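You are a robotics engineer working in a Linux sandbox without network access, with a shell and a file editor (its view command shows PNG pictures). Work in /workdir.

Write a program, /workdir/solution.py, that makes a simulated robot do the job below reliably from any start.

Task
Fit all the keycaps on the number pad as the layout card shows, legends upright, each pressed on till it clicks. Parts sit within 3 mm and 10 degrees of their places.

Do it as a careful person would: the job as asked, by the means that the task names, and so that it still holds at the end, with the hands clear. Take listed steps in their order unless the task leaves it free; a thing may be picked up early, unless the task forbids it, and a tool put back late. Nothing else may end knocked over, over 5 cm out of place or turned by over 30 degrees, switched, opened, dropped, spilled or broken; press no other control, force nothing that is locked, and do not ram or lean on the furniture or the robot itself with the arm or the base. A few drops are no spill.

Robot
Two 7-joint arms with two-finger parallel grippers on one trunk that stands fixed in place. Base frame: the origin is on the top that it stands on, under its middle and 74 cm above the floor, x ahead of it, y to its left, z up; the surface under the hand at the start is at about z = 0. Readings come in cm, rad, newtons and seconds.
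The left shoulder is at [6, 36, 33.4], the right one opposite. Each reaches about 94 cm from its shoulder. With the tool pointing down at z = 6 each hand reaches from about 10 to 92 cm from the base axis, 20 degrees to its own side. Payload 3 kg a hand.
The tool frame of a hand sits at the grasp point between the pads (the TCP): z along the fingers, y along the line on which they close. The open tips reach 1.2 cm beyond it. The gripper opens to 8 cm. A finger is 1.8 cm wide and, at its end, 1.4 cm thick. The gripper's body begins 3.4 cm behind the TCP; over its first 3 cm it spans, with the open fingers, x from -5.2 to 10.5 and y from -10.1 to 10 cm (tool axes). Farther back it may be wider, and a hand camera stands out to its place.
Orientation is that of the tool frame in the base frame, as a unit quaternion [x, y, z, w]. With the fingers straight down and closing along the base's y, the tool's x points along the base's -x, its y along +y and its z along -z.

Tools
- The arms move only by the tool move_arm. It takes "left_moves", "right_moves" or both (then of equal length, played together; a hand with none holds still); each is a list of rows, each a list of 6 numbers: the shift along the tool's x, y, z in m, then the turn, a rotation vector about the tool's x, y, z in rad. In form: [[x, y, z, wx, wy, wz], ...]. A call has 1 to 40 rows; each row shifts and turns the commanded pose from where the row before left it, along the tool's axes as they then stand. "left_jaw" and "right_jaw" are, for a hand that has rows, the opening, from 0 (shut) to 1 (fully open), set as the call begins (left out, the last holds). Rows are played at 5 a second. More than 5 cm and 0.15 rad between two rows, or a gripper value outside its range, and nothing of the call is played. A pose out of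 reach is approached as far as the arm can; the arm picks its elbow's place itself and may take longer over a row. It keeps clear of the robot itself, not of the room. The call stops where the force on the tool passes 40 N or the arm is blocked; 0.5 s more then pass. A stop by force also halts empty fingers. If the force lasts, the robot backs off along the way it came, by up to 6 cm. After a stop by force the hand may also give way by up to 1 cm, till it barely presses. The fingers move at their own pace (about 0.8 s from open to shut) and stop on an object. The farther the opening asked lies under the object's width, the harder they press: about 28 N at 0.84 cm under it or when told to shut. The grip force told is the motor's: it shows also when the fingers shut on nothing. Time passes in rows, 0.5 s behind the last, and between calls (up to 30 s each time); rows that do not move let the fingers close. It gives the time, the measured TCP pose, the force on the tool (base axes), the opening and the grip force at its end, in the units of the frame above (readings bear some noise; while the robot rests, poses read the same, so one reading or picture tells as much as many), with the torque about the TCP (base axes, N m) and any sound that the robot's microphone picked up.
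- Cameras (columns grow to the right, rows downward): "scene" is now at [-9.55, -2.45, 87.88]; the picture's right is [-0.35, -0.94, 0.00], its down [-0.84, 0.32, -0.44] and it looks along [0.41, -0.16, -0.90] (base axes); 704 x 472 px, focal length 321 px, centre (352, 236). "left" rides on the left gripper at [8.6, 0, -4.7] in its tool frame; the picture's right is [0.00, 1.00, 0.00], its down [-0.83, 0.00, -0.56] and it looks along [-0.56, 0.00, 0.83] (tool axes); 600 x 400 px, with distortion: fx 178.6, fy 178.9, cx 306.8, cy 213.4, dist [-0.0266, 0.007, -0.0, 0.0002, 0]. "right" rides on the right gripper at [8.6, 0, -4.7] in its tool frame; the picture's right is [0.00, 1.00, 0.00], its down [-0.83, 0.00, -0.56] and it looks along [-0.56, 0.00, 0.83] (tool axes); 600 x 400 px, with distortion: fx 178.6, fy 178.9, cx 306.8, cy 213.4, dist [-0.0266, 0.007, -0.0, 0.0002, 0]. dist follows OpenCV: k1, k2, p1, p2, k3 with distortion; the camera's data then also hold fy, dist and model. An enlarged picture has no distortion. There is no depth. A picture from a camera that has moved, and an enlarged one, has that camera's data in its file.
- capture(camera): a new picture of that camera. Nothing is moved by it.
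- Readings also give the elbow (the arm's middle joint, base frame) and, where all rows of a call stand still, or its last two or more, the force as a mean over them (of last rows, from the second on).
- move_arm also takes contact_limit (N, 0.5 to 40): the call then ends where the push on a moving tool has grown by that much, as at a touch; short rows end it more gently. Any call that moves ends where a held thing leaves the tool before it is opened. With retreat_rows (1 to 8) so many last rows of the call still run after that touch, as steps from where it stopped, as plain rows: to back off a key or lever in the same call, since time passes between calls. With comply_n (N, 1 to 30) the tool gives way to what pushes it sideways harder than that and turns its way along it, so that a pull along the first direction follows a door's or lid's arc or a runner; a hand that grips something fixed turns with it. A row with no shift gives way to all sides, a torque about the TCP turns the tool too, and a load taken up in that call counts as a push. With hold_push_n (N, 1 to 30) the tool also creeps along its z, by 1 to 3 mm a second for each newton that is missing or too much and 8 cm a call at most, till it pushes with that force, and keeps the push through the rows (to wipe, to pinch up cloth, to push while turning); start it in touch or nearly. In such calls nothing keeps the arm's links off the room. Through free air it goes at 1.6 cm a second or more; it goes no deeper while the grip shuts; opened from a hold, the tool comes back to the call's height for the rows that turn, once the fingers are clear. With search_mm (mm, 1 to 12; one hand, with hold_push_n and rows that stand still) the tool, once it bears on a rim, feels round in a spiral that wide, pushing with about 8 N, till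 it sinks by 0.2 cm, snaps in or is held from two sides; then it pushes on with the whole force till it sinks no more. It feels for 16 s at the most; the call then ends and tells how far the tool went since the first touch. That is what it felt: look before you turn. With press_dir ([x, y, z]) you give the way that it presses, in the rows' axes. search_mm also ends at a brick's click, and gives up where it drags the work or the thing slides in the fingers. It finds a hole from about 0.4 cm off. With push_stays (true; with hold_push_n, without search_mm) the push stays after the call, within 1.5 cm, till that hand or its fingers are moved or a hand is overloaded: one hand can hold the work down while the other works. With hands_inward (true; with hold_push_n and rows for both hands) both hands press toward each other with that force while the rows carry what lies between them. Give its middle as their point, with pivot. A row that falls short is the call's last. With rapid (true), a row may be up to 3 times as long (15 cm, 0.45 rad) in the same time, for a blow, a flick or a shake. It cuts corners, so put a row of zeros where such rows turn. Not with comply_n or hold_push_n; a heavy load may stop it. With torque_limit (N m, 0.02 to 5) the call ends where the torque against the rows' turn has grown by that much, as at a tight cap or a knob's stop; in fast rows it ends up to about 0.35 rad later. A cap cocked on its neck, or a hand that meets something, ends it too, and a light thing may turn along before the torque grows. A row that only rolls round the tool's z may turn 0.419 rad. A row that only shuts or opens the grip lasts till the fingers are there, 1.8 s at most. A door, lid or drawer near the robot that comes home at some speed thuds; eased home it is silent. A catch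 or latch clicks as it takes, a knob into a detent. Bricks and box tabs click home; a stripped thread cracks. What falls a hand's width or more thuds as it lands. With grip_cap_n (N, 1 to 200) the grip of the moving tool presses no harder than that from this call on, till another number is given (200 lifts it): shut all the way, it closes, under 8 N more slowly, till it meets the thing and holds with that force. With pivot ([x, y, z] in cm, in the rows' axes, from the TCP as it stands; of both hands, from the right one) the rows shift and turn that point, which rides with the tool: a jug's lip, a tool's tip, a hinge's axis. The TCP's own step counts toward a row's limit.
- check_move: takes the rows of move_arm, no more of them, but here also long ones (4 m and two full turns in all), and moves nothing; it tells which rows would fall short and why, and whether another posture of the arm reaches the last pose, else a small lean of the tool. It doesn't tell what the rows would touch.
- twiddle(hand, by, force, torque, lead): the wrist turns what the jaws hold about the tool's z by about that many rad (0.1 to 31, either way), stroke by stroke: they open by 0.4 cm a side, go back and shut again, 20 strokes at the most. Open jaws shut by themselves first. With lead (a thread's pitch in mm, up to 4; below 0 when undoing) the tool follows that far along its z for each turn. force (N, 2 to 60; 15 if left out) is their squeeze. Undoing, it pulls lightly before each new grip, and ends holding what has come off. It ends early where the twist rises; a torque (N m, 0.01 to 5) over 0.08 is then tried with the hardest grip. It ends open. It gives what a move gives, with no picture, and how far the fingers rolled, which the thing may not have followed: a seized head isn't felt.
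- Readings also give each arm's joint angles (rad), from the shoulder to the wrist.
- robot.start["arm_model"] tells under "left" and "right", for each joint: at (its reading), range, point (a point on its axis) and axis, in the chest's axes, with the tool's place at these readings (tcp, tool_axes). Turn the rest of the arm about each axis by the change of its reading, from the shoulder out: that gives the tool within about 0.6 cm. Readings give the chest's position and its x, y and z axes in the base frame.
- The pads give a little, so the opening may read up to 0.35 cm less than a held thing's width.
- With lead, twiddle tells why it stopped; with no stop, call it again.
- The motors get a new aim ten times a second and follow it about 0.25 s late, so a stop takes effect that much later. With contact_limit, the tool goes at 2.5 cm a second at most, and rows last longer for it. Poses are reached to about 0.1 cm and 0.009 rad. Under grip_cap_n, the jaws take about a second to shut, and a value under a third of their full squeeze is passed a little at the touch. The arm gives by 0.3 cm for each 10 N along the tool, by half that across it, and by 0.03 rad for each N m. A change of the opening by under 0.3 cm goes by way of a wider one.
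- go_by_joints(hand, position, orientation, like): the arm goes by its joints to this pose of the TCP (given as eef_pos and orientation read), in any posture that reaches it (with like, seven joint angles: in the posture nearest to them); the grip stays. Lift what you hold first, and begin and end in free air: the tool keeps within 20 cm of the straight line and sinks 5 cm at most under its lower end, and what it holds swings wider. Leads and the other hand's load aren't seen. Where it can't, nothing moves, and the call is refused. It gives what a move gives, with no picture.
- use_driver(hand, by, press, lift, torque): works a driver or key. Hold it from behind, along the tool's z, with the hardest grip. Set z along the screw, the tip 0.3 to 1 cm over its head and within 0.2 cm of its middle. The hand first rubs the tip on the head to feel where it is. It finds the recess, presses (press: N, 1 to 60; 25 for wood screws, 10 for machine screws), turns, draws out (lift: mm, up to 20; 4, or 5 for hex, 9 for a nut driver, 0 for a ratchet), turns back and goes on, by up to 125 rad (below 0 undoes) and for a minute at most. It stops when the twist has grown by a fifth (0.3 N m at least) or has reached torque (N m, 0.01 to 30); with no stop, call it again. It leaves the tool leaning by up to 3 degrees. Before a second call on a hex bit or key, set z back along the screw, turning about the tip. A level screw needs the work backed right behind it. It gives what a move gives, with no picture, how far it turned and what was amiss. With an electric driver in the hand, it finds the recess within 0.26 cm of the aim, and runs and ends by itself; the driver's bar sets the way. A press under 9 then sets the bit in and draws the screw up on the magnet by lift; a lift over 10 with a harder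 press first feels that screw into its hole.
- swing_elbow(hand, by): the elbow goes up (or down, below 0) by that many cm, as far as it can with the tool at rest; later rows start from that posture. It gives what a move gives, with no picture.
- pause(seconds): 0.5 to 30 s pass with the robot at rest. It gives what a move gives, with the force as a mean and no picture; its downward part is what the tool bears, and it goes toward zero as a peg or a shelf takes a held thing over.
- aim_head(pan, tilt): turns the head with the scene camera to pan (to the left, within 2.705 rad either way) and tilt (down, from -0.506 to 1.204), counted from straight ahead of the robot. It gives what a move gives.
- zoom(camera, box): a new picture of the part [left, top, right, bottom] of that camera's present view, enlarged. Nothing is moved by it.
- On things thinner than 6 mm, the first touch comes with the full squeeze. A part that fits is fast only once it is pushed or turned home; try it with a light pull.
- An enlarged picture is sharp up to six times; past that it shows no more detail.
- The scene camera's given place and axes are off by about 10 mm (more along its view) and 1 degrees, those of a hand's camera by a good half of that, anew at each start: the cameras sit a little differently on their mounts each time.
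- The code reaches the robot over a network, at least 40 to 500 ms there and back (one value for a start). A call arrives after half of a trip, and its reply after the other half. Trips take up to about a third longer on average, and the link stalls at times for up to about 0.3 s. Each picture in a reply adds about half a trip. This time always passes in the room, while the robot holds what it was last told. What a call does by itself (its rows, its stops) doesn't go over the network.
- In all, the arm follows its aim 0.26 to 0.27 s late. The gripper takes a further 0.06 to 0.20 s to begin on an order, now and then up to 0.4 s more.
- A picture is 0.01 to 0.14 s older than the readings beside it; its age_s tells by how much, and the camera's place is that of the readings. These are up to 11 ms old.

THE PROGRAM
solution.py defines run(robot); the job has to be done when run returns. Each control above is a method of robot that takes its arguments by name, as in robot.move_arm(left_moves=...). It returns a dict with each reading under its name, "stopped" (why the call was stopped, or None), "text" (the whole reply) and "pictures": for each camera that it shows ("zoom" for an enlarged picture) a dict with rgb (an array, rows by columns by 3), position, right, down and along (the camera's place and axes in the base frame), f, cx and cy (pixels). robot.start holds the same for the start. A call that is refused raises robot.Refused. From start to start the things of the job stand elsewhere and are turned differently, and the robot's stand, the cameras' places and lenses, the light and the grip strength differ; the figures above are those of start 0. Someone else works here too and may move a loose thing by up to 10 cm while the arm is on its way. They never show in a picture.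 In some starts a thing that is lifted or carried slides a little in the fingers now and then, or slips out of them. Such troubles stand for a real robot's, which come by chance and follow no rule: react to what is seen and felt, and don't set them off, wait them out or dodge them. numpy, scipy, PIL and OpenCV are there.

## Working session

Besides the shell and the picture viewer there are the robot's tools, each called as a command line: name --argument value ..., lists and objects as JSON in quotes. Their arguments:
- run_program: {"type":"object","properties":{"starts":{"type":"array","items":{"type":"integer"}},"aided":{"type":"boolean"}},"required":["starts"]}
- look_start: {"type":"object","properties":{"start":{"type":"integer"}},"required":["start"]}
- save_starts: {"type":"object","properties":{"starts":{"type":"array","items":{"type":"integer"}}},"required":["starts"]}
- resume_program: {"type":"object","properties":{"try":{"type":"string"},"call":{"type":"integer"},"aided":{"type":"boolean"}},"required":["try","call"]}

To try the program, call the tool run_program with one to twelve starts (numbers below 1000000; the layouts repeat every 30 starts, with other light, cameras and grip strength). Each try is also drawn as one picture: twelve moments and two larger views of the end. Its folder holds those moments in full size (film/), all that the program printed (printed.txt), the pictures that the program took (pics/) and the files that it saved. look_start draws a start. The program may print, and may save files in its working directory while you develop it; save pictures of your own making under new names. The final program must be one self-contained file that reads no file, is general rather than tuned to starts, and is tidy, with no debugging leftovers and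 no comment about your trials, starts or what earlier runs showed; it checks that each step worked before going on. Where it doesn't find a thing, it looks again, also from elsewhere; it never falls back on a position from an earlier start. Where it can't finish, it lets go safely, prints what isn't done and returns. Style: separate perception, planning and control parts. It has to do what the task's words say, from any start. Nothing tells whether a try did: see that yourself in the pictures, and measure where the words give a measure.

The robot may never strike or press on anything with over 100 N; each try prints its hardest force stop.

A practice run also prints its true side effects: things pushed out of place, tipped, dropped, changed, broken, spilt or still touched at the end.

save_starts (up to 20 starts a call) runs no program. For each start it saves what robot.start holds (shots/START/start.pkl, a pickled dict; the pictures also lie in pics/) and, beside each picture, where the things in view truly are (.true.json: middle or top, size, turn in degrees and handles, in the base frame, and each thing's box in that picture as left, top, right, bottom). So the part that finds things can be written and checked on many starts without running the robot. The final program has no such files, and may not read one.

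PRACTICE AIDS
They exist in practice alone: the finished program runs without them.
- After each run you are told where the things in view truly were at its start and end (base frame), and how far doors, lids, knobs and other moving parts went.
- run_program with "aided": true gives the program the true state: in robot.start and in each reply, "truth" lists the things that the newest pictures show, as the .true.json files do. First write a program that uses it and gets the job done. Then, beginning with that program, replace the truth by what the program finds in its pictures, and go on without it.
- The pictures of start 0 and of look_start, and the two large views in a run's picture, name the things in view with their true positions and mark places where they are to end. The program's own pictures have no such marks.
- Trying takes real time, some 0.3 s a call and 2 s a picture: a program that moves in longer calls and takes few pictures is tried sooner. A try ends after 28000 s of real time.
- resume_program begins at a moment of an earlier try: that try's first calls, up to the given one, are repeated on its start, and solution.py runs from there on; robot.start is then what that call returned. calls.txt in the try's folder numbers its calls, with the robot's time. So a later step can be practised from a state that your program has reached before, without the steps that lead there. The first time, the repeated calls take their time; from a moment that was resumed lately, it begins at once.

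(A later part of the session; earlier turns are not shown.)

```bash
cd /workdir; cat src/p1.py
```

```text
# ======================================================================================
# Perception
# ======================================================================================

class View:
    """A picture with its pinhole camera; `error` corrects the camera's stated mounting."""

    def __init__(self, picture, error=None):
        self.picture = picture
        self.rgb = np.asarray(picture['rgb'])[..., :3]
        self.centre = np.array([picture['cx'], picture['cy']], float)
        self.correct(np.zeros(7) if error is None else error)
        self.grey = cv2.GaussianBlur(self.rgb.mean(2).astype(np.float32), (0, 0), 0.7)
        self._tints = None

    def correct(self, error):
        """error: shift and turn (rad) in the camera's axes, then the focal length's share."""
        axes = np.array([self.picture[k] for k in ('right', 'down', 'along')], float).T
        self.position = np.array(self.picture['position']) + axes @ error[:3]
        self.axes = axes @ Rotation.from_rotvec(error[3:6]).as_matrix()
        self.f = self.picture['f'] * (1 + error[6])
        return self

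    def project(self, points):
        local = (np.asarray(points) - self.position) @ self.axes
        return local[..., :2] / np.maximum(local[..., 2:], 0.1) * self.f + self.centre

    def locate(self, pixels, z):
        """Where the pixels' rays meet the level z."""
        flat = (np.asarray(pixels, float) - self.centre) / self.f
        rays = np.concatenate([flat, np.ones_like(flat[..., :1])], -1) @ self.axes.T
        return self.position + rays * (z - self.position[2]) / np.minimum(rays[..., 2:], -0.02)

    def scale(self, point):
        """Pixels to the cm at a point."""
        return self.f / np.linalg.norm(point - self.position)

    def shows(self, points, border=2):
        pixels = self.project(points)
        return np.all((pixels > border) & (pixels < np.array(self.rgb.shape[1::-1]) - border), -1)

    def sample(self, image, points):
        pixels = self.project(points).astype(np.float32)
        return cv2.remap(image, pixels[..., 0], pixels[..., 1], cv2.INTER_LINEAR)

    @property
    def tints(self):
        """Redness, blueness and brightness as logarithms, against the work top's grey."""
        if self._tints is None:
            log = np.log(cv2.GaussianBlur(self.rgb.astype(np.float32), (0, 0), 1.0) + 5)
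            tints = np.dstack([log[..., 0] - log[..., 1], log[..., 2] - log[..., 1], log.mean(2)])
            rows, columns = np.mgrid[:tints.shape[0]:6, :tints.shape[1]:6]
            ground = self.locate(np.dstack([columns, rows]), 0)
            on_top = (abs(ground[..., 0] - 25) < 21) & (abs(ground[..., 1]) < 42)
            grey = tints[::6, ::6][on_top] if on_top.sum() > 200 else tints.reshape(-1, 3)
            self._tints = tints - np.median(grey, 0).astype(np.float32)
        return self._tints

    def colours(self):
        """Masks of the three colours that the caps come in."""
        red, blue = self.tints[..., 0], self.tints[..., 1]
        return {'teal': red < -0.25,
                'orange': (red > 0.35) & (blue < -0.15),
                'cream': (red - blue > 0.11) & (red < 0.25) & (red > -0.05) & (blue > -0.5)}


def blobs(mask, least=8):
    """The outlines of a mask's patches."""
    outlines = cv2.findContours(mask.astype(np.uint8), cv2.RETR_CCOMP, cv2.CHAIN_APPROX_NONE)
    if not outlines[0]:
        return []
    return [o[:, 0] for o, link in zip(outlines[0], outlines[1][0])
            if link[3] < 0 and cv2.contourArea(o) >= least]


def middle(outline):
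    moments = cv2.moments(cv2.convexHull(outline.astype(np.float32)))
    return np.array([moments['m10'], moments['m01']]) / max(moments['m00'], 1e-9)


def area(view, outline, z):
    """An outline's area in square cm, if it lies at the level z."""
    return cv2.contourArea(view.locate(cv2.convexHull(outline)[:, 0], z)[:, :2].astype(np.float32))


def opened(mask, size):
    return cv2.morphologyEx(mask.astype(np.uint8), cv2.MORPH_OPEN, np.ones((size, size), np.uint8))


def closed(mask, size):
    return cv2.morphologyEx(mask.astype(np.uint8), cv2.MORPH_CLOSE, np.ones((size, size), np.uint8))


# ---- the layout card -----------------------------------------------------------------

TILE_SCALE = 1.24  # a cm of a cap's top, measured on the card's tiles at the pad's own size
FACE_CELL = 0.03
LEGIBLE = 0.7


@dataclass
class Legend:
    colour: str
    face: np.ndarray


def face_grid(key, margin):
    """Points on the printed part of a cap's top (a long cap's first square), as a picture."""
    reach = np.arange(-19 - margin, 20 + margin) * FACE_CELL
    x, y = np.meshgrid(reach, -reach)
    extra = cap_size(key)
    return np.dstack([x - extra[0] / 2, y + extra[1] / 2, np.full_like(x, CAP_HEIGHT)])


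def find_chart(view):
    """The picture box round the card's chart of keys: the largest teal patch with orange."""
    colours = view.colours()
    best = None
    for outline in blobs(closed(colours['teal'] | colours['orange'], 5), 150):
        x, y, w, h = cv2.boundingRect(outline)
        teal, orange = (colours[c][y:y + h, x:x + w].sum() for c in ('teal', 'orange'))
        if 0.15 * teal < orange < 0.5 * teal and 0.8 < h / w < 1.7 and (best is None or teal > best[0]):
            best = teal, (x - 0.1 * w, y - 0.1 * h, x + 1.1 * w, y + 1.1 * h)


def read_chart(view):
    """The look of every key, from a view that the chart fills; None if it can't be read."""
    box = find_chart(view)
    if box is None:
        return None
    light = view.tints[..., 2]
    inside = light > cv2.medianBlur(light, 5) - 0.04
    tiles = [(cv2.contourArea(cv2.convexHull(o)), middle(o), colour)
             for colour, mask in view.colours().items() for o in blobs(opened(mask & inside, 3), 300)]
    size = (box[2] - box[0]) * (box[3] - box[1]) / 36
    tiles = [t for t in tiles if 0.4 * size < t[0] < 2.8 * size
             and box[0] < t[1][0] < box[2] and box[1] < t[1][1] < box[3]]
    if len(tiles) < len(GRID):
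        return None
    seen = np.array([t[1] for t in tiles])
    guess = (KEY_XY - KEY_XY.mean(0)) / KEY_XY.std(0) * [1, -1] * seen.std(0) + seen.mean(0)
    for _ in range(4):
        order = linear_sum_assignment(np.linalg.norm(guess[:, None] - seen, axis=2) ** 2)[1]
        warp = cv2.findHomography(KEY_XY, seen[order])[0]
        guess = cv2.perspectiveTransform(KEY_XY[None], warp)[0]
    if np.abs(guess - seen[order]).max() > 0.08 * np.sqrt(size):
        return None
    legends = []
    for key in KEYS:
        face = face_grid(key, 0)[..., :2]
        corner = cap_size(key) / 2 * [-1, 1]
        pixels = cv2.perspectiveTransform(KEY_XY[key] + corner + TILE_SCALE * (face - corner), warp)
        pixels = pixels.astype(np.float32)
        legends.append(Legend(tiles[order[key]][2], cv2.remap(view.grey, pixels, None, cv2.INTER_LINEAR)))
    return legends


# ---- keycaps -------------------------------------------------------------------------

def cap_size(key):
    """A cap's extra length along its x and y, over that of a square one."""
    return KEY_PITCH * (np.array(GRID[key][2:]) - 1.0)


def rounded_square(side, extra, radius, z):
    angles = np.radians([q + a for q in (0, 90, 180, 270) for a in (1, 30, 60, 89)])
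    arc = np.c_[np.cos(angles), np.sin(angles)]
    return np.c_[np.sign(arc) * ((side + extra) / 2 - radius) + radius * arc, np.full(len(arc), z)]


def cap_shape(extra):
    """Points whose hull is a cap, about the middle of its base."""
    return np.vstack([rounded_square(CAP_BASE, extra, 0.11, 0), rounded_square(CAP_TOP, extra, 0.2, CAP_HEIGHT)])


def outside(pixels, corners):
    """How far the pixels lie outside the corners' hull."""
    hull = corners[cv2.convexHull(corners.astype(np.float32), returnPoints=False)[:, 0]]
    edges = np.roll(hull, -1, 0) - hull
    normals = np.c_[edges[:, 1], -edges[:, 0]] / (np.linalg.norm(edges, axis=1)[:, None] + 1e-9)
    return (pixels @ normals.T - (hull * normals).sum(1)).max(1)


def trace(view, outline):
    """A patch's outline anew, halfway between its own colour and that round it."""
    x, y, w, h = cv2.boundingRect(outline)
    pad = max(6, min(w, h) // 4)
    x0, y0 = max(x - pad, 0), max(y - pad, 0)
    tints = view.tints[y0:y + h + pad, x0:x + w + pad]
    patch = cv2.fillConvexPoly(np.zeros(tints.shape[:2], np.uint8), cv2.convexHull(outline - [x0, y0]), 1)
    near = cv2.dilate(patch, np.ones((pad, pad), np.uint8))
    if near.all():
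        return outline
    own, ground = np.median(tints[patch > 0], 0), np.median(tints[near == 0], 0)
    way = (own - ground)[:2]
    share = (tints[..., :2] - ground[:2]) @ way / (way @ way + 1e-6)
    core = cv2.erode(patch, np.ones((pad, pad), np.uint8))
    found = blobs(opened(((share > 0.5) & (near > 0) & (tints[..., 2] > own[2] - 0.9)) | (core > 0), 3))
    return max(found, key=cv2.contourArea) + [x0, y0] if found else outline


@dataclass
class Cap:
    """A cap's pose (the middle of its base, and its turn); if it stands upright, also its outline in a view."""
    key: int
    position: np.ndarray
    turn: Rotation
    sighting: tuple = None

    @property
    def yaw(self):
        """Taken from the more level one of its x and y."""
        x, y = self.turn.apply([[1, 0, 0], [0, 1, 0]])
        return np.degrees(np.arctan2(x[1], x[0]) if abs(x[2]) <= abs(y[2]) else np.arctan2(-y[0], y[1]))

    @property
    def middle(self):
        return self.place([0, 0, CAP_HEIGHT / 2])

    @property
    def points(self):
        return self.place(cap_shape(cap_size(self.key)))

    def place(self, points):
        points = np.asarray(points, float)
        return self.turn.apply(points.reshape(-1, 3)).reshape(points.shape) + self.position


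def read_legend(view, cap, legend, margin=4):
    """How well the cap's top bears the legend (up to 1), and where that puts the cap."""
    face = view.sample(view.grey, cap.place(face_grid(cap.key, margin)))
    scores = cv2.matchTemplate(face, legend.face, cv2.TM_CCOEFF_NORMED)
    row, column = np.unravel_index(scores.argmax(), scores.shape)
    return scores.max(), cap.place(np.array([column - margin, margin - row, 0]) * FACE_CELL)


def shows_cap(view, cap, legend):
    """Whether the view shows the cap just where it is thought to be."""
    score, position = read_legend(view, cap, legend, margin=12)
    return score > LEGIBLE and np.linalg.norm(position - cap.position) < 0.17


def cap_outlines(view, colour):
    """Outlines of the patches of that colour that are as large as a cap."""
    scale = view.scale(view.locate(np.array(view.rgb.shape[1::-1]) / 2, 0.6))
    coloured = view.colours()[colour]
    mask = closed(opened(coloured, 2), max(3, int(0.3 * scale)))
    for patch in blobs(mask):
        if cv2.contourArea(patch) < 14 * scale ** 2:
            cv2.fillPoly(mask, [patch], 1)
    outlines = []
    for patch in blobs(opened(mask, max(3, int(0.3 * scale))), 0.4 * scale ** 2):
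        if 1.2 < area(view, patch, 0.6) < 14 and view.shows(view.locate(patch, 0.6), 3).all():
            if coloured[cv2.fillPoly(np.zeros_like(mask), [patch], 1) > 0].mean() > 0.6:
                outlines.append(trace(view, patch))
    return outlines


def fit_cap(cap):
    """The cap, shifted and turned on its level till it fills its outline; and the misfit in cm."""
    view, outline = cap.sighting
    outline, scale = outline[::max(1, len(outline) // 80)].astype(float), view.scale(cap.middle)
    shape = cap_shape(cap_size(cap.key))

    def moved(change):
        return replace(cap, position=cap.position + np.r_[change[:2], 0], turn=spin(change[2]) * cap.turn)

    def misfit(change):
        bleed = change[3]
        return np.r_[outside(outline, view.project(moved(change).place(shape))) / scale - bleed, 2 * bleed]

    fit = least_squares(misfit, np.zeros(4), loss='cauchy', f_scale=0.04, x_scale='jac', max_nfev=30, ftol=1e-4)
    return moved(fit.x), np.percentile(np.abs(fit.fun), 70)


def fit_upright(view, outline, key):
    """An upright cap of that key's size in an outline; which way its legend faces is left open."""
    level = TRAY_FLOOR / 2
    centre, sides, angle = cv2.minAreaRect(view.locate(outline, level + 0.45)[:, :2].astype(np.float32))
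    extra = cap_size(key)
    if (sides[0] > sides[1]) != (extra[0] > extra[1]):
        angle += 90
    return min((fit_cap(Cap(key, np.r_[centre, level], spin(angle + off), (view, outline)))
                for off in ((0,) if extra.any() else (0, 45))), key=lambda fit: fit[1])


def best_reading(view, cap, key, legends):
    """A fitted cap taken for that key: its score, and its pose with the legend's way up."""
    same = np.array_equal(cap_size(key), cap_size(cap.key))
    quarters = range(4) if not cap_size(key).any() else (0, 2) if same else (1, 3)
    trials = [replace(cap, key=key, turn=spin(cap.yaw + 90 * q)) for q in quarters]
    return max(((read_legend(view, trial, legends[key])[0], trial) for trial in trials), key=lambda r: r[0])


def find_caps(views, legends, keys):
    """The upright caps of those keys that the views show, by key."""
    spots = []
    for view in views:
        for colour in {legends[key].colour for key in keys}:
            for outline in cap_outlines(view, colour):
                long = area(view, outline, 0.6) > 6.2
                alike = [k for k in KEYS if legends[k].colour == colour and cap_size(k).any() == long]
                cap, misfit = fit_upright(view, outline, alike[0]) if alike else (None, np.inf)
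                if misfit < 0.12:
                    readings = {k: best_reading(view, cap, k, legends) for k in alike}
                    spots.append((max(score for score, _ in readings.values()), cap.position, readings))
    distinct = []
    for spot in sorted(spots, key=lambda spot: -spot[0]):
        if spot[0] > LEGIBLE and all(np.linalg.norm(spot[1] - other[1]) > 1.2 for other in distinct):
            distinct.append(spot)
    scores = np.array([[spot[2].get(k, [0])[0] for k in KEYS] for spot in distinct]).reshape(-1, len(KEYS))
    return {key: distinct[i][2][key][1] for i, key in zip(*linear_sum_assignment(-scores))
            if key in keys and scores[i, key] > max(LEGIBLE, distinct[i][0] - 0.04)}
```

```bash
cd /workdir; cat src/p1b.py src/p1c.py
```

```text
# ---- the number pad ------------------------------------------------------------------

STEM_LEVEL = 2.3
SEATED_LEVEL, RESTING_LEVEL = 2.24, 2.4  # a cap's base: clicked home, and loose on its stem
SEATED_TOP = SEATED_LEVEL + CAP_HEIGHT
PRESSED_TOP = SEATED_TOP - 0.35  # at the end of the key's travel


@dataclass
class Frame:
    """The place and turn of something that lies flat."""
    x: float
    y: float
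    yaw: float

    def place(self, local, z):
        local = np.asarray(local, float)
        return spin(self.yaw).apply(np.insert(local, 2, z, -1)) + [self.x, self.y, 0]


class Pad(Frame):
    def cap(self, key, level=SEATED_LEVEL):
        return Cap(key, self.place(KEY_XY[key], level), spin(self.yaw))

    @property
    def points(self):
        """The corners of the room that it takes up with its caps."""
        return np.vstack([self.place([[x, y] for x in (-4.5, 4.5) for y in (-5.4, 6.3)], z) for z in (0, SEATED_TOP)])


def stem_mask(view):
    return (view.tints[..., 0] > 0.4) & (view.tints[..., 1] > -0.22)


def find_pad(views, covers, region):
    """The pad's rough pose in an area (x0, x1, y0, y1); covers: the colours of the caps on it."""
    cell = 0.2
    xs, ys = np.arange(region[0] - 6, region[1] + 6, cell), np.arange(region[2] - 6, region[3] + 6, cell)
    ground = np.dstack([*np.meshgrid(xs, ys, indexing='ij'), np.zeros((len(xs), len(ys)))])
    maps = {}
    for view in views:
        for colour, mask in dict(view.colours(), stem=stem_mask(view)).items():
            level = STEM_LEVEL if colour == 'stem' else SEATED_TOP
            seen = view.sample(mask.astype(np.float32), ground + [0, 0, level])
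            maps[colour] = np.maximum(maps.get(colour, 0), seen)
    for colour in maps:
        maps[colour] = cv2.GaussianBlur(maps[colour], (0, 0), 1.2 if colour == 'stem' else 2.5)
    maps['stem'] = np.minimum(2.2 * maps['stem'], 1.2)
    edge = int(6 / cell)
    best = 0, None
    for yaw in range(-180, 180, 3):
        shifts = np.round(Pad(0, 0, yaw).place(KEY_XY, 0)[:, :2] / cell).astype(int) + edge
        score = sum(maps[covers.get(key, 'stem')][i:len(xs) - 2 * edge + i, j:len(ys) - 2 * edge + j]
                    for key, (i, j) in enumerate(shifts))
        i, j = np.unravel_index(score.argmax(), score.shape)
        if score[i, j] > best[0]:
            best = score[i, j], Pad(xs[i + edge], ys[j + edge], yaw)
    return best[1] if best[0] > 8 else None


def see_stems(view, pad, keys, reach=0.7):
    """The pixels of those keys' bare stems that lie near where the pad would have them."""
    scale = view.scale(pad.place([0, 0], STEM_LEVEL))
    found = [o for o in blobs(closed(stem_mask(view), max(1, int(0.12 * scale))))
             if 0.22 < area(view, o, STEM_LEVEL) < 0.8]
    if not found:
        return {}
    pixels = np.array([middle(o) for o in found])
    places = view.locate(pixels, STEM_LEVEL)
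    seen = {}
    for key in keys:
        gaps = np.linalg.norm(places - pad.place(KEY_XY[key], STEM_LEVEL), axis=1)
        if gaps.min() < reach:
            seen[key] = pixels[gaps.argmin()]
    return seen


def track_pad(view, pad, seated, legends, in_the_way):
    """The pad's exact pose from its stems and seated caps, with the keys seen; None if it has gone.

    in_the_way: points whose hull hides a part of the picture.
    """
    screen = view.project(in_the_way)

    def in_sight(key):
        point = pad.place(KEY_XY[key], SEATED_TOP if key in seated else STEM_LEVEL)
        ray, scale = view.position - point, view.scale(point)
        return (view.shows(point, 0.8 * scale) and outside(view.project(point[None]), screen)[0] > 0.4 * scale
                and np.hypot(*ray[:2]) < 0.9 * ray[2])

    expected = [key for key in KEYS if in_sight(key)]
    stems = see_stems(view, pad, [key for key in expected if key not in seated])
    marks = {key: (view.locate(pixel, STEM_LEVEL), 1.0) for key, pixel in stems.items()}
    for key in set(expected) & set(seated):
        score, position = read_legend(view, pad.cap(key), legends[key], margin=16)
        if score > LEGIBLE:
            marks[key] = position, 0.3
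    if not marks or len(marks) < 0.65 * len(expected):
        return None, []

    def misfit(change):
        trial = Pad(*(change + [pad.x, pad.y, pad.yaw]))
        gaps = [weight * (place - trial.place(KEY_XY[key], 0))[:2] for key, (place, weight) in marks.items()]
        return np.r_[np.ravel(gaps), 0.02 * change]

    change = least_squares(misfit, np.zeros(3), loss='soft_l1', f_scale=0.03).x
    return Pad(*(change + [pad.x, pad.y, pad.yaw])), list(marks)


def calibrate(sightings, pad):
    """A hand camera's mounting error and the pad's pose, from stems seen from several sides."""
    spread = np.array([1.0] * 3 + [0.02] * 3 + [0.0002])

    def misfit(numbers):
        trial = Pad(*(numbers[7:10] + [pad.x, pad.y, pad.yaw]))
        gaps = [view.correct(numbers[:7]).locate(list(stems.values()), STEM_LEVEL)
                - trial.place(KEY_XY[list(stems)], STEM_LEVEL) for view, stems in sightings]
        return np.r_[np.vstack(gaps)[:, :2].ravel(), 0.02 * numbers[:7] / spread]

    fit = least_squares(misfit, np.zeros(10), loss='soft_l1', f_scale=0.03, x_scale='jac')
    return fit.x[:7], Pad(*(fit.x[7:] + [pad.x, pad.y, pad.yaw])), np.median(np.abs(misfit(fit.x)))


# ---- the rest of the work top --------------------------------------------------------

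def find_trays(view):
    """The dark square trays."""
    cell = 0.25
    xs, ys = np.arange(4, 58, cell), np.arange(-48, 48, cell)
    ground = np.dstack([*np.meshgrid(xs, ys), np.full((len(ys), len(xs)), 0.6)])
    light = view.sample(view.tints[..., 2], ground)
    trays = []
    for darkness in (0.45, 0.35, 0.6, 0.8):
        dark = opened(closed(light < -darkness, 3), 7)
        for outline in blobs(opened(cv2.fillPoly(dark, blobs(dark), 1), 13), 200 / cell ** 2):
            (x, y), sides, angle = cv2.minAreaRect((outline * cell + [xs[0], ys[0]]).astype(np.float32))
            if max(abs(np.array(sides) - 18)) < 1.3 and all(np.hypot(x - t.x, y - t.y) > 10 for t in trays):
                trays.append(Frame(x, y, angle))
    return trays


def find_tents(view):
    """The ends of the front foot of every folded card that stands behind the work."""
    tints = view.tints
    warmth = tints[..., 0] - tints[..., 1]
    paper = (warmth + 0.35 * tints[..., 2] > 0.11) | (abs(warmth) > 0.08)
    rows, columns = np.mgrid[:paper.shape[0], :paper.shape[1]]
    ground = view.locate(np.dstack([columns, rows]), 0)
    behind = (abs(ground[..., 0] - 55) < 13) & (ground[..., 1] > -42) & (ground[..., 1] < 75)
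    feet = []
    for outline in blobs(opened(closed(paper & behind, 4), 4), 500):
        hull = cv2.convexHull(view.locate(outline, 0)[:, :2].astype(np.float32))
        corners = cv2.approxPolyDP(hull, 1.0, True)[:, 0]
        edges = [(a, b) for a, b in zip(corners, np.roll(corners, -1, 0))
                 if abs(a[1] - b[1]) > max(10, 1.5 * abs(a[0] - b[0]))]
        if edges:
            foot = min(edges, key=lambda edge: edge[0][0] + edge[1][0])
            feet.append(np.array(sorted(foot, key=lambda end: end[1]), float))
    return feet


class SceneMap:
    """Turns places that the scene camera gives into true ones, learnt from the hands' cameras."""

    def __init__(self):
        self.seen, self.true = [], []
        self.terms = np.zeros((3, 2))

    @staticmethod
    def basis(points):
        return np.insert((np.asarray(points)[..., :2] - [28, 0]) / 100, 2, 1, -1)

    def __call__(self, points):
        return np.asarray(points)[..., :2] + self.basis(points) @ self.terms

    def learn(self, seen, true):
        self.seen.append(seen[:2])
        self.true.append(true[:2])
        basis = self.basis(self.seen)
        self.terms = np.linalg.solve(basis.T @ basis + 0.006 * np.eye(3),
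                                     basis.T @ (np.array(self.true) - self.seen))

# ---- caps that have tumbled ----------------------------------------------------------

# A cap's edges by their corners (four of the base, four of the top) and the faces that meet there.
EDGES = np.array([edge for i, j in ((0, 1), (1, 2), (2, 3), (3, 0))
                  for edge in ((i, j, i, 4), (i + 4, j + 4, i, 5), (j, j + 4, i, j))])
FACE_NORMALS = np.array([[0, -1, 0.2], [1, 0, 0.2], [0, 1, 0.2], [-1, 0, 0.2], [0, 0, -1], [0, 0, 1]], np.float32)
BEARINGS = 12
STRAY_MISFIT = 0.6


def cap_corners(key):
    """A cap's corners, about its middle."""
    signs = np.array([[-1, -1], [1, -1], [1, 1], [-1, 1]])
    return np.vstack([np.c_[signs * (side + cap_size(key)) / 2, np.full(4, z * CAP_HEIGHT)]
                      for side, z in ((CAP_BASE - 0.04, -0.5), (CAP_TOP, 0.5))]).astype(np.float32)


class Clues:
    """For every pixel of a view, how far (in cm) it is to a colour and to an edge of each bearing."""

    def __init__(self, view, colour, point):
        self.view, scale = view, view.scale(point)
        mask = closed(opened(view.colours()[colour], 3), int(0.3 * scale))
        self.to_colour = cv2.distanceTransform(1 - mask, cv2.DIST_L2, 3) / scale
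        tints = cv2.GaussianBlur(view.tints * np.float32([1, 1, 2]), (0, 0), 0.025 * scale)
        dx, dy = (cv2.Sobel(tints, cv2.CV_32F, *order) for order in ((1, 0), (0, 1)))
        strongest = (dx ** 2 + dy ** 2).argmax(2)[..., None]
        dx, dy = (np.take_along_axis(d, strongest, 2)[..., 0] for d in (dx, dy))
        grain = np.median(np.hypot(dx, dy))
        edges = cv2.Canny(*(np.int16(np.clip(100 * d / grain, -2e4, 2e4)) for d in (dx, dy)), 200, 350, L2gradient=True)
        bearing = np.degrees(np.arctan2(dy, dx)) + 90
        self.to_edge = np.array([cv2.distanceTransform(
            np.uint8((edges == 0) | (abs(wrap(bearing - 180 * b / BEARINGS, 180)) > 17)), cv2.DIST_L2, 3)
            for b in range(BEARINGS)]) / np.float32(scale)

    def index(self, pixels):
        columns, rows = np.moveaxis(np.clip(pixels + 0.5, 0, np.array(self.to_colour.shape[::-1]) - 1).astype(int), -1, 0)
        return rows, columns

    def misfit(self, corners, middles, turns, slack):
        """For many poses of a cap at once: from 0, where its edges and colour are all there, up to 2."""
        pixels = self.view.project(middles[:, None] + corners @ turns.transpose(0, 2, 1)).astype(np.float32)
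        facing = ((self.view.position - middles)[:, None] @ turns)[:, 0] @ FACE_NORMALS.T > 0.8
        starts, spans = pixels[:, EDGES[:, 0]], pixels[:, EDGES[:, 1]] - pixels[:, EDGES[:, 0]]
        weights = (facing[:, EDGES[:, 2]] | facing[:, EDGES[:, 3]]) * np.hypot(spans[..., 0], spans[..., 1])
        bearings = np.round(np.arctan2(spans[..., 1], spans[..., 0]) * BEARINGS / np.pi).astype(int) % BEARINGS
        gaps = sum(np.minimum(self.to_edge[(bearings, *self.index(starts + share * spans))], slack)
                   for share in (0.2, 0.5, 0.8)) / 3
        inner = 0.85 * pixels + 0.15 * pixels.mean(1, keepdims=True)
        return ((gaps * weights).sum(1) / weights.sum(1) + np.minimum(self.to_colour[self.index(inner)], slack).mean(1)) / slack


def odd_spots(view, colours, known):
    """Where the view shows one of the colours on something that is not known (as a set of points)."""
    masks = view.colours()
    mask = opened(np.any([masks[colour] for colour in colours], 0), 2)
    for points in known:
        hull = cv2.convexHull(view.project(points).astype(np.int32))
        cv2.fillConvexPoly(mask, hull, 0)
        cv2.polylines(mask, [hull], True, 0, 1 + int(0.8 * view.scale(points.mean(0))))
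    return [view.locate(middle(outline), 0.7) for outline in blobs(opened(closed(mask, 3), 3))
            if 0.7 < area(view, outline, 0.7) < 14]


def find_stray(views, key, colour, places, free):
    """A cap of that key's size and colour, lying in any way with its middle near one of the places.

    Gives the cap and its misfit; the search narrows a crowd of random poses down to the best one.
    free: tells for points whether a cap's middle could be there.
    """
    clues, corners = [Clues(view, colour, places.mean(0)) for view in views], cap_corners(key)
    rim = 0.35 * np.vstack([np.eye(3), -np.eye(3)])
    coloured = sum(clue.to_colour[clue.index(clue.view.project(places[:, None] + rim))].max(1) < 0.1 for clue in clues)
    places = places[coloured >= len(clues) - 1]
    if not len(places):
        return None, np.inf

    def misfits(middles, turns, slack):
        parts = [slice(first, first + 5000) for first in range(0, len(middles), 5000)]
        return np.concatenate([np.mean([clue.misfit(corners, middles[part], turns[part], slack) for clue in clues], 0)
                               + ~free(middles[part]) for part in parts])

    random = np.random.default_rng(0)
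    count = int(np.clip(60 * len(places), 30000, 250000))
    middles = places[random.integers(len(places), size=count)] + random.uniform(-0.1, 0.1, (count, 3))
    turns = Rotation.from_quat(random.normal(size=(count, 4))).as_matrix()
    for crowd, slack, rounds in ((4000, 0.35, 12), (1000, 0.22, 25), (200, 0.14, 40), (40, 0.1, 80)):
        scores = misfits(middles, turns, slack)
        best = np.argsort(scores)[:crowd]
        middles, turns, scores = middles[best], turns[best], scores[best]
        for _ in range(rounds):
            stride = slack * random.uniform(0.05, 0.6, (len(best), 1))
            shifted = middles + stride * random.normal(size=middles.shape)
            turned = Rotation.from_rotvec(1.3 * stride * random.normal(size=middles.shape)).as_matrix() @ turns
            trial = misfits(shifted, turned, slack)
            better = trial < scores
            middles[better], turns[better], scores[better] = shifted[better], turned[better], trial[better]
    turn = Rotation.from_matrix(turns[scores.argmin()])
    return Cap(key, middles[scores.argmin()] - turn.apply([0, 0, CAP_HEIGHT / 2]), turn), scores.min()
```

```bash
cd /workdir; cat src/p2.py
```

```text
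# ======================================================================================
# Planning
# ======================================================================================

# A hand's pose is an array: the TCP's x, y, z, its yaw, and its pitch from pointing down.
# At yaw 0 the camera is on the robot's side; a pitch above 0 raises the camera.
SHOULDERS = {'left': np.array([6.0, 36.0, 33.4]), 'right': np.array([6.0, -36.0, 33.4])}
OUTWARD = {'left': 1, 'right': -1}
CENTRE = np.array([28.0, 0, 0])

# Parts of the hand, in the tool's axes.
CAMERA = np.array([8.6, 0, -4.7])
TIPS = np.array([0, 0, 1.2])
PINCH = np.array([-0.7, 0, 1.2])
PRESS = np.array([-0.9, 0, 1.2])

PITCH = 15  # leaning thus, the fingers dip between seated caps with a corner only
GRIP_DEPTH = 0.4
EMPTY = 0.6  # fingers that shut farther than this hold no cap
CLEAR_LEVEL = 4.6  # whatever travels over the work top stays above this
TENT_HEIGHT, TENT_DEPTH, TENT_MARGIN = 27.0, 19.5, 1.3


def attitude(yaw, pitch):
    return spin(yaw) * Rotation.from_quat([0, 1, 0, 0]) * Rotation.from_euler('y', pitch, degrees=True)


def pose_at(point, yaw, pitch, part):
    """The hand's pose that brings a part of it to a point."""
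    return np.r_[point - attitude(yaw, pitch).apply(part), yaw, pitch]


def parts_at(pose, parts):
    return attitude(*pose[3:]).apply(parts) + pose[:3]


def raised(pose, by):
    return pose + [0, 0, by, 0, 0]


def drawn_back(pose, by):
    """The pose drawn back along the fingers, and raised clear of the work."""
    pose = np.r_[parts_at(pose, [0, 0, -by]), pose[3:]]
    return raised(pose, max(0, CLEAR_LEVEL - parts_at(pose, finger_points(0))[:, 2].min()))


def box_points(xs, ys, zs):
    return np.array(np.meshgrid(xs, ys, zs)).reshape(3, -1).T


def finger_points(opening):
    half = np.vstack([box_points([-0.9, 0, 0.9], opening / 2 + np.array([0, 0.7, 1.4]), [1.2]),
                      box_points([-0.9, 0.9], opening / 2 + np.array([0, 1.6]), [0.2]),
                      box_points([-0.9, 0, 0.9], [opening / 2 + 1.9], [-0.7]),
                      box_points([-1, 0, 1], [opening / 2 + 2.6], [-3.4])])
    return np.vstack([half, half * [1, -1, 1]])


HAND = np.vstack([box_points([-2.4, 2.4], np.linspace(-10.3, 10.3, 13), [-3.4]),
                  box_points([-3.2, 3.2], np.linspace(-10.3, 10.3, 13), [-6.5, -10]),
                  box_points([-5.2], np.linspace(-2.6, 2.6, 5), [-4.47, -5.6, -6.8, -8.2, -10]),
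                  box_points([7.4, 9.6], [-1.4, 0, 1.4], [-4.0]), box_points([10.9], [-1.4, 0, 1.4], [-5.5, -7.5]),
                  [(5.2 * np.cos(a), 5.2 * np.sin(a), z) for a in np.radians(range(0, 360, 30))
                   for z in range(-28, -11, 4)]])
# The robot keeps these points of the hand that far from the arms' columns, and 6 cm less from the mast.
GUARDED = np.array([[0, 0, -6.1], [8.6, 0, -6.3], [0, 8, -6], [0, -8, -6], [0, 0, -20]])
GUARDS = np.array([15.8, 12.1, 13.0, 13.0, 15.0]) - np.array([[0], [0], [6]])
POSTS = np.array([SHOULDERS['left'][:2], SHOULDERS['right'][:2], [0, 0]])


def tent_gap(points, foot):
    """How far the points stay from a folded card that stands behind its foot line."""
    along = (foot[1] - foot[0]) / np.linalg.norm(foot[1] - foot[0])
    offset = points[:, :2] - foot.mean(0)
    sideways = abs(offset @ along) - np.linalg.norm(foot[1] - foot[0]) / 2
    depth = abs(offset @ [along[1], -along[0]] - TENT_DEPTH / 2)
    slope = TENT_DEPTH / 2 / TENT_HEIGHT
    front = (depth - slope * (TENT_HEIGHT - points[:, 2])) / np.hypot(1, slope)
    return np.hypot(np.maximum(front, 0), np.maximum(sideways, 0)) + np.minimum(np.maximum(front, sideways), 0)


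class Bench:
    """What stands on the work top: the folded cards, and the low things as upright blocks."""

    def __init__(self, tents, trays, pad, seated, caps):
        self.tents, self.pad, self.caps = tents, pad, caps
        blocks = [('tray', tray.place([0, 0], TRAY_FLOOR), tray.yaw, [8.7, 8.7]) for tray in trays]
        blocks += [('rim', tray.place(8.7 * spin(side).apply([1, 0, 0])[:2], 0.9), tray.yaw + side, [0.6, 9.2])
                   for tray in trays for side in (0, 90, 180, 270)]
        blocks += [('pad', pad.place([0, 0.45], 1.6), pad.yaw, [4.6, 5.95]),
                   ('stems', pad.place([0, 0], STEM_LEVEL), pad.yaw, [3.7, 4.65])]
        blocks += [('seated', pad.place(KEY_XY[key], PRESSED_TOP - 0.08), pad.yaw, 0.95 + cap_size(key) / 2)
                   for key in seated]
        for key, cap in caps.items():
            shape = spin(-cap.yaw).apply(cap.points - cap.middle)
            blocks.append((str(key), cap.middle + [0, 0, shape[:, 2].max()], cap.yaw, abs(shape[:, :2]).max(0) + 0.05))
        self.names, self.tops, yaws, self.halves = (np.array(column) for column in zip(*blocks))
        self.axes = Rotation.from_euler('z', yaws[:, None], degrees=True).as_matrix()[:, :2, :2]

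    def covering(self, points):
        """For each point, which blocks it lies over."""
        local = np.einsum('nmi,mij->nmj', np.atleast_2d(points)[:, None, :2] - self.tops[:, :2], self.axes)
        return (abs(local) < self.halves).all(2)

    def over(self, name, point):
        return self.covering(point)[0, self.names == name].any()

    def floor(self, point):
        return TRAY_FLOOR if self.over('tray', point) else 0.0

    def height(self, points, but=None):
        """The level of what lies under each point, leaving out the loose cap of one key."""
        return np.where(self.covering(points) & (self.names != str(but)), self.tops[:, 2], 0).max(1)

    def shortfall(self, pose, opening, key):
        """How much higher a hand that is down at a cap must be to clear all else."""
        points = parts_at(pose, np.vstack([HAND, finger_points(opening)]))
        points = points[points[:, 2] < 6]
        return (self.height(points, key) + 0.15 - points[:, 2]).max()

    def room(self, pose, opening=3.0):
        """The hand's room, beyond the margins, from the standing cards and the robot's columns."""
        points = parts_at(pose, np.vstack([GUARDED, HAND, finger_points(opening)]))
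        posts = np.linalg.norm(points[:len(GUARDED), :2] - POSTS[:, None], axis=2) - GUARDS
        return min([3 * posts.min()] + [tent_gap(points, foot).min() - TENT_MARGIN for foot in self.tents])

    def free(self, points):
        """Whether a loose cap's middle could be at the points."""
        return points[:, 2] > self.height(points) + 0.3

    def places_round(self, point, reach):
        """Where the middle of a cap that has fallen near a point may be."""
        steps = np.arange(-reach, reach, 0.25)
        places = box_points(point[0] + steps, point[1] + steps, np.arange(0.5, 1.8, 0.25))
        places[:, 2] += self.height(places)
        return places

    def open_ground(self, point):
        """Whether a loose cap could lie at a point."""
        return (0 < point[0] < 58 and abs(point[1]) < 50 and all(
            tent_gap(np.array([[x, point[1], 0]]), foot)[0] > -0.5 for foot in self.tents for x in (point[0], point[0] - 8)))


def wrist_yaw(side, point, yaw):
    """That yaw as the wrist can take it at a point, and its margin to the wrist's stops."""
    offset = point[:2] - SHOULDERS[side][:2]
    easiest = np.degrees(np.arctan2(offset[1], offset[0])) - 45 * OUTWARD[side]
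    turn = wrap(yaw - easiest)
    return easiest + turn, 164 - abs(turn)


def for_arm(side, pose):
    return np.r_[pose[:3], wrist_yaw(side, pose, pose[3])[0], pose[4]]


def strain(side, pose):
    """How awkward a pose is for an arm: 0 is easy, infinite is out of the question."""
    root = parts_at(pose, [0, 0, -20.7])
    along = (pose[:3] - root) / 20.7
    crank = (SHOULDERS[side] - root) * [1, 1, 0]
    crank -= along * (crank @ along)
    crank /= np.linalg.norm(crank) + 1e-9
    reach, margin = np.linalg.norm(root + 8.8 * crank - SHOULDERS[side]), wrist_yaw(side, pose, pose[3])[1]
    if not 21.5 < reach < 70.5 or margin < 6 or crank[2] < -0.5:
        return np.inf
    return max(0, 30 - reach) / 6 + max(0, reach - 60) / 6 + max(0, 60 - margin) / 30 + 3 * max(0, -0.3 - crank[2])


def routes(bench, start, goal):
    """Ways from one pose to another that keep clear of the tall things, simplest first."""
    def shifted(pose, x, y, lift):
        aside = (parts_at(pose, [0, 0, 10]) - pose[:3])[:2]
        return np.r_[x + aside[0], y + aside[1], max(start[2], goal[2]) + lift, pose[3:]]

    ends = start, goal
    backs = [drawn_back(pose, 8) for pose in ends]
    between = np.clip((start[1] + goal[1]) / 2, -8, 8)
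    ways = [[], [shifted(pose, min(pose[0], 31), pose[1], 0) for pose in ends],
            [shifted(pose, 26, between, 2) for pose in ends], backs,
            [backs[0], *(shifted(pose, 26, between, 10) for pose in ends), backs[1]],
            [raised(pose, max(0, TENT_HEIGHT + 5 - pose[2])) for pose in ends]]
    least = min(0, bench.room(start) - 0.1, bench.room(goal) - 0.1)
    for way in ways:
        poses = [start] + way + [goal]
        if all(bench.room(pose) > least for a, b in zip(poses, poses[1:])
               for pose in np.linspace(a, b, 2 + int(abs(a - b)[:3].max() / 2 + abs(a - b)[3:].max() / 10))):
            yield poses[1:]


def cheapest_first(options):
    return sorted((option for option in options if option[0] < np.inf), key=lambda option: option[0])


# ---- taking and laying down caps -----------------------------------------------------

@dataclass
class Grip:
    """A way to take a cap."""
    twist: float  # the hand's yaw against the cap's
    pitch: float
    width: float  # of the cap between the fingers
    part: np.ndarray  # of the fingers; it comes over the cap's middle
    level: float  # and lies that much higher
    slack: float  # by how much the shut fingers' opening may fall short of the width

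    @property
    def opening(self):
        return self.width + 0.8

    def holds(self, opening):
        return max(self.width - self.slack, EMPTY) < opening < self.width + min(self.slack + 0.02, 0.5)

    def pose(self, side, cap):
        return for_arm(side, pose_at(cap.middle + [0, 0, self.level], cap.yaw + self.twist, self.pitch, self.part))


def carrying_pose(pose, held):
    """The pose raised till the held cap is clear of the work."""
    return raised(pose, max(0, CLEAR_LEVEL + 0.4 - parts_at(pose, held.points)[:, 2].min()))


def hover_pose(pose, key):
    """From the pose that lays a cap on its stem, the one that shows the stem beneath it."""
    return drawn_back(raised(pose, 2.0), 1.2 + 0.8 * cap_size(key).sum())


def seating_grips(bench, side, cap):
    """Shallow grips with which the arm can put the cap straight on its stem, with their costs."""
    for twist in (0, 90, 180, 270):
        extra = cap_size(cap.key)[0 if twist % 180 else 1]
        grip = Grip(twist, PITCH, 1.4 + extra, PINCH, CAP_HEIGHT / 2 - GRIP_DEPTH, 0.08)
        take, put = grip.pose(side, cap), grip.pose(side, bench.pad.cap(cap.key))
        room = min(bench.room(take, grip.opening), bench.room(put, grip.opening))
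        if room > 0 and bench.shortfall(take, grip.opening, cap.key) < 0:
            yield (strain(side, take) + strain(side, put) + max(0, 4 - room) / 2 + extra
                   + abs(take[3] - put[3]) / 400), grip


def righting_pitch(up):
    """The hand's pitch that sets a held cap most upright, and the tilt that is left; up: in the tool's axes."""
    pitches = np.arange(-28, 51)
    lifts = -up[2] * np.cos(np.radians(pitches)) + up[0] * np.sin(np.radians(pitches))
    return pitches[lifts.argmax()], np.degrees(np.arccos(min(lifts.max(), 1)))


def fetching_grips(bench, side, cap):
    """Deep grips, also askew, to take a cap out of a tight place or to turn it over, with their costs."""
    axes, top = cap.turn.as_matrix(), cap.points[:, 2].max()
    for twist in range(0, 360, 15):
        closing = spin(cap.yaw + twist).apply([0, 1, 0])
        askew = np.degrees(np.arccos(min(abs(closing @ axes).max(), 1)))
        lengthwise = abs(closing @ axes[:, :2]) @ cap_size(cap.key) / KEY_PITCH
        if lengthwise > 0.6 and askew > 25:
            continue
        for pitch in (PITCH, 0, -14, 35, 45, 49, 52, 55) + (() if cap.sighting else (-28,)):
            width = np.ptp(cap.points @ closing) + (0 if cap.sighting else 0.2)
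            grip = Grip(twist, pitch, width, TIPS - [np.clip(pitch / 80, -0.5, 0.5), 0, 0], -0.2, 3)
            grip.level += max(0, bench.shortfall(grip.pose(side, cap), grip.opening, cap.key))
            take = grip.pose(side, cap)
            low, room = parts_at(take, finger_points(0))[:, 2].min(), bench.room(take, grip.opening)
            if room > -0.5 and low < min(top - 0.3, cap.middle[2] + 0.45):
                tilt = righting_pitch(attitude(*take[3:]).inv().apply(axes[:, 2]))[1]
                yield (strain(side, take) + max(0, 2.5 - room) + askew / 15 + abs(pitch) / 40 + tilt / 20
                       + 4 * max(0, low + 0.15 - cap.middle[2]) + lengthwise * axes[2, 2]), grip


def free_spots(bench, key):
    """Level places in the middle of the work top, roomiest first."""
    spots = box_points(np.arange(14, 38.0), np.arange(-24, 25.0), [0])
    spots[:, 2] = bench.height(spots)
    level, room = spots[:, 2] <= TRAY_FLOOR, np.zeros(len(spots))
    for radius in np.arange(1, 5.1, 0.5):
        for angle in range(0, 360, 20):
            level &= bench.height(spots + spin(angle).apply([radius, 0, 0])) == spots[:, 2]
        room[level] = radius
    order = np.argsort(np.linalg.norm(spots - CENTRE, axis=1) / 10 - room)
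    return spread_out(spots[order][room[order] > 1.9 + cap_size(key).sum() / 2], 3)[:12]


def laying_poses(bench, side, held, opening, start):
    """Poses that set a held cap down on a free spot as upright as can be, best first."""
    pitch = righting_pitch(held.turn.apply([0, 0, 1]))[0]
    options = []
    for rank, spot in enumerate(free_spots(bench, held.key)):
        for yaw in range(0, 360, 30):
            pose = for_arm(side, pose_at(spot, yaw, pitch, held.middle))
            pose = raised(pose, spot[2] - parts_at(pose, held.points)[:, 2].min())
            short, room = max(0, bench.shortfall(pose, opening + 0.5, held.key)), bench.room(pose, opening)
            if short < 0.6 and room > 1:
                options.append((strain(side, pose) + rank / 4 + 3 * short + abs(pose[3] - start[3]) / 150
                                + max(0, 6 - room) / 3, raised(pose, short)))
    return [pose for _, pose in cheapest_first(options)]


def pressing_poses(bench, side, cap):
    """Poses over a cap that lies on its stem, from which to look at it and press it, with their costs."""
    top = bench.pad.place(KEY_XY[cap.key], RESTING_LEVEL + CAP_HEIGHT + 2.5)
    for twist in (0, 90, 180, 270):
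        pose = for_arm(side, pose_at(top, bench.pad.yaw + twist, PITCH, PRESS))
        if bench.room(raised(pose, -3)) > 0:
            yield strain(side, pose), pose


# ---- looking with a hand's camera ----------------------------------------------------

def spread_out(points, gap):
    """The points in their order, without those that lie near an earlier one."""
    kept = []
    for point in points:
        if all(np.linalg.norm(point - other) > gap for other in kept):
            kept.append(point)
    return kept


def round_about(frame, reach):
    return frame.x - reach, frame.x + reach, frame.y - reach, frame.y + reach


def looking_poses(bench, side, point, eyes, start):
    """Poses that bring the camera to one of the eyes (the earlier the better) with the point in sight."""
    options = []
    for rank, eye in enumerate(eyes):
        for yaw in range(0, 360, 30):
            for pitch in (PITCH, 40):
                pose = for_arm(side, pose_at(point + eye, yaw, pitch, CAMERA))
                ray = attitude(*pose[3:]).inv().apply(-np.array(eye))
                if -1.0 < ray[0] / ray[2] < 0 and bench.room(pose) > 1.5:
                    options.append((strain(side, pose) + rank + pitch / 25 + abs(pose[3] - start[3]) / 100, pose))
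    return [pose for _, pose in cheapest_first(options)]


def overhead_poses(bench, side, point, height, start):
    inward = np.clip(CENTRE - point, -height, height) * [1, 1, 0]
    return looking_poses(bench, side, point, [share * inward + [0, 0, height] for share in (0, 0.35, 0.7)], start)[:10]


def calibration_poses(bench, side):
    """Groups of poses round the pad; one of each group is to be visited."""
    centre = bench.pad.place([0, 0], 0)
    easiest = wrist_yaw(side, centre, -100 * OUTWARD[side])[0]
    groups = []
    for turn, pitch, height, aside in ((120, 15, 12, 0), (60, 15, 15, 4), (60, 5, 10, -4), (0, 15, 9, 0),
                                       (-50, 25, 12, 4), (-50, 15, 15, -4), (-110, 15, 11, 0)):
        group = []
        for share, draw_in, lift in ((1, 0, 0), (1, 0.4, 3), (0.7, 0.4, 3), (0.7, 0.8, 6), (0.3, 0.8, 6)):
            yaw = easiest + share * turn * OUTWARD[side]
            point = centre + spin(yaw).apply([2, aside, height + lift]) + draw_in * (CENTRE - centre)
            pose = np.r_[point, yaw, pitch]
            if bench.room(pose) > 2.5 and strain(side, pose) < np.inf:
                group.append(pose)
        groups.append(group)
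    return groups
```

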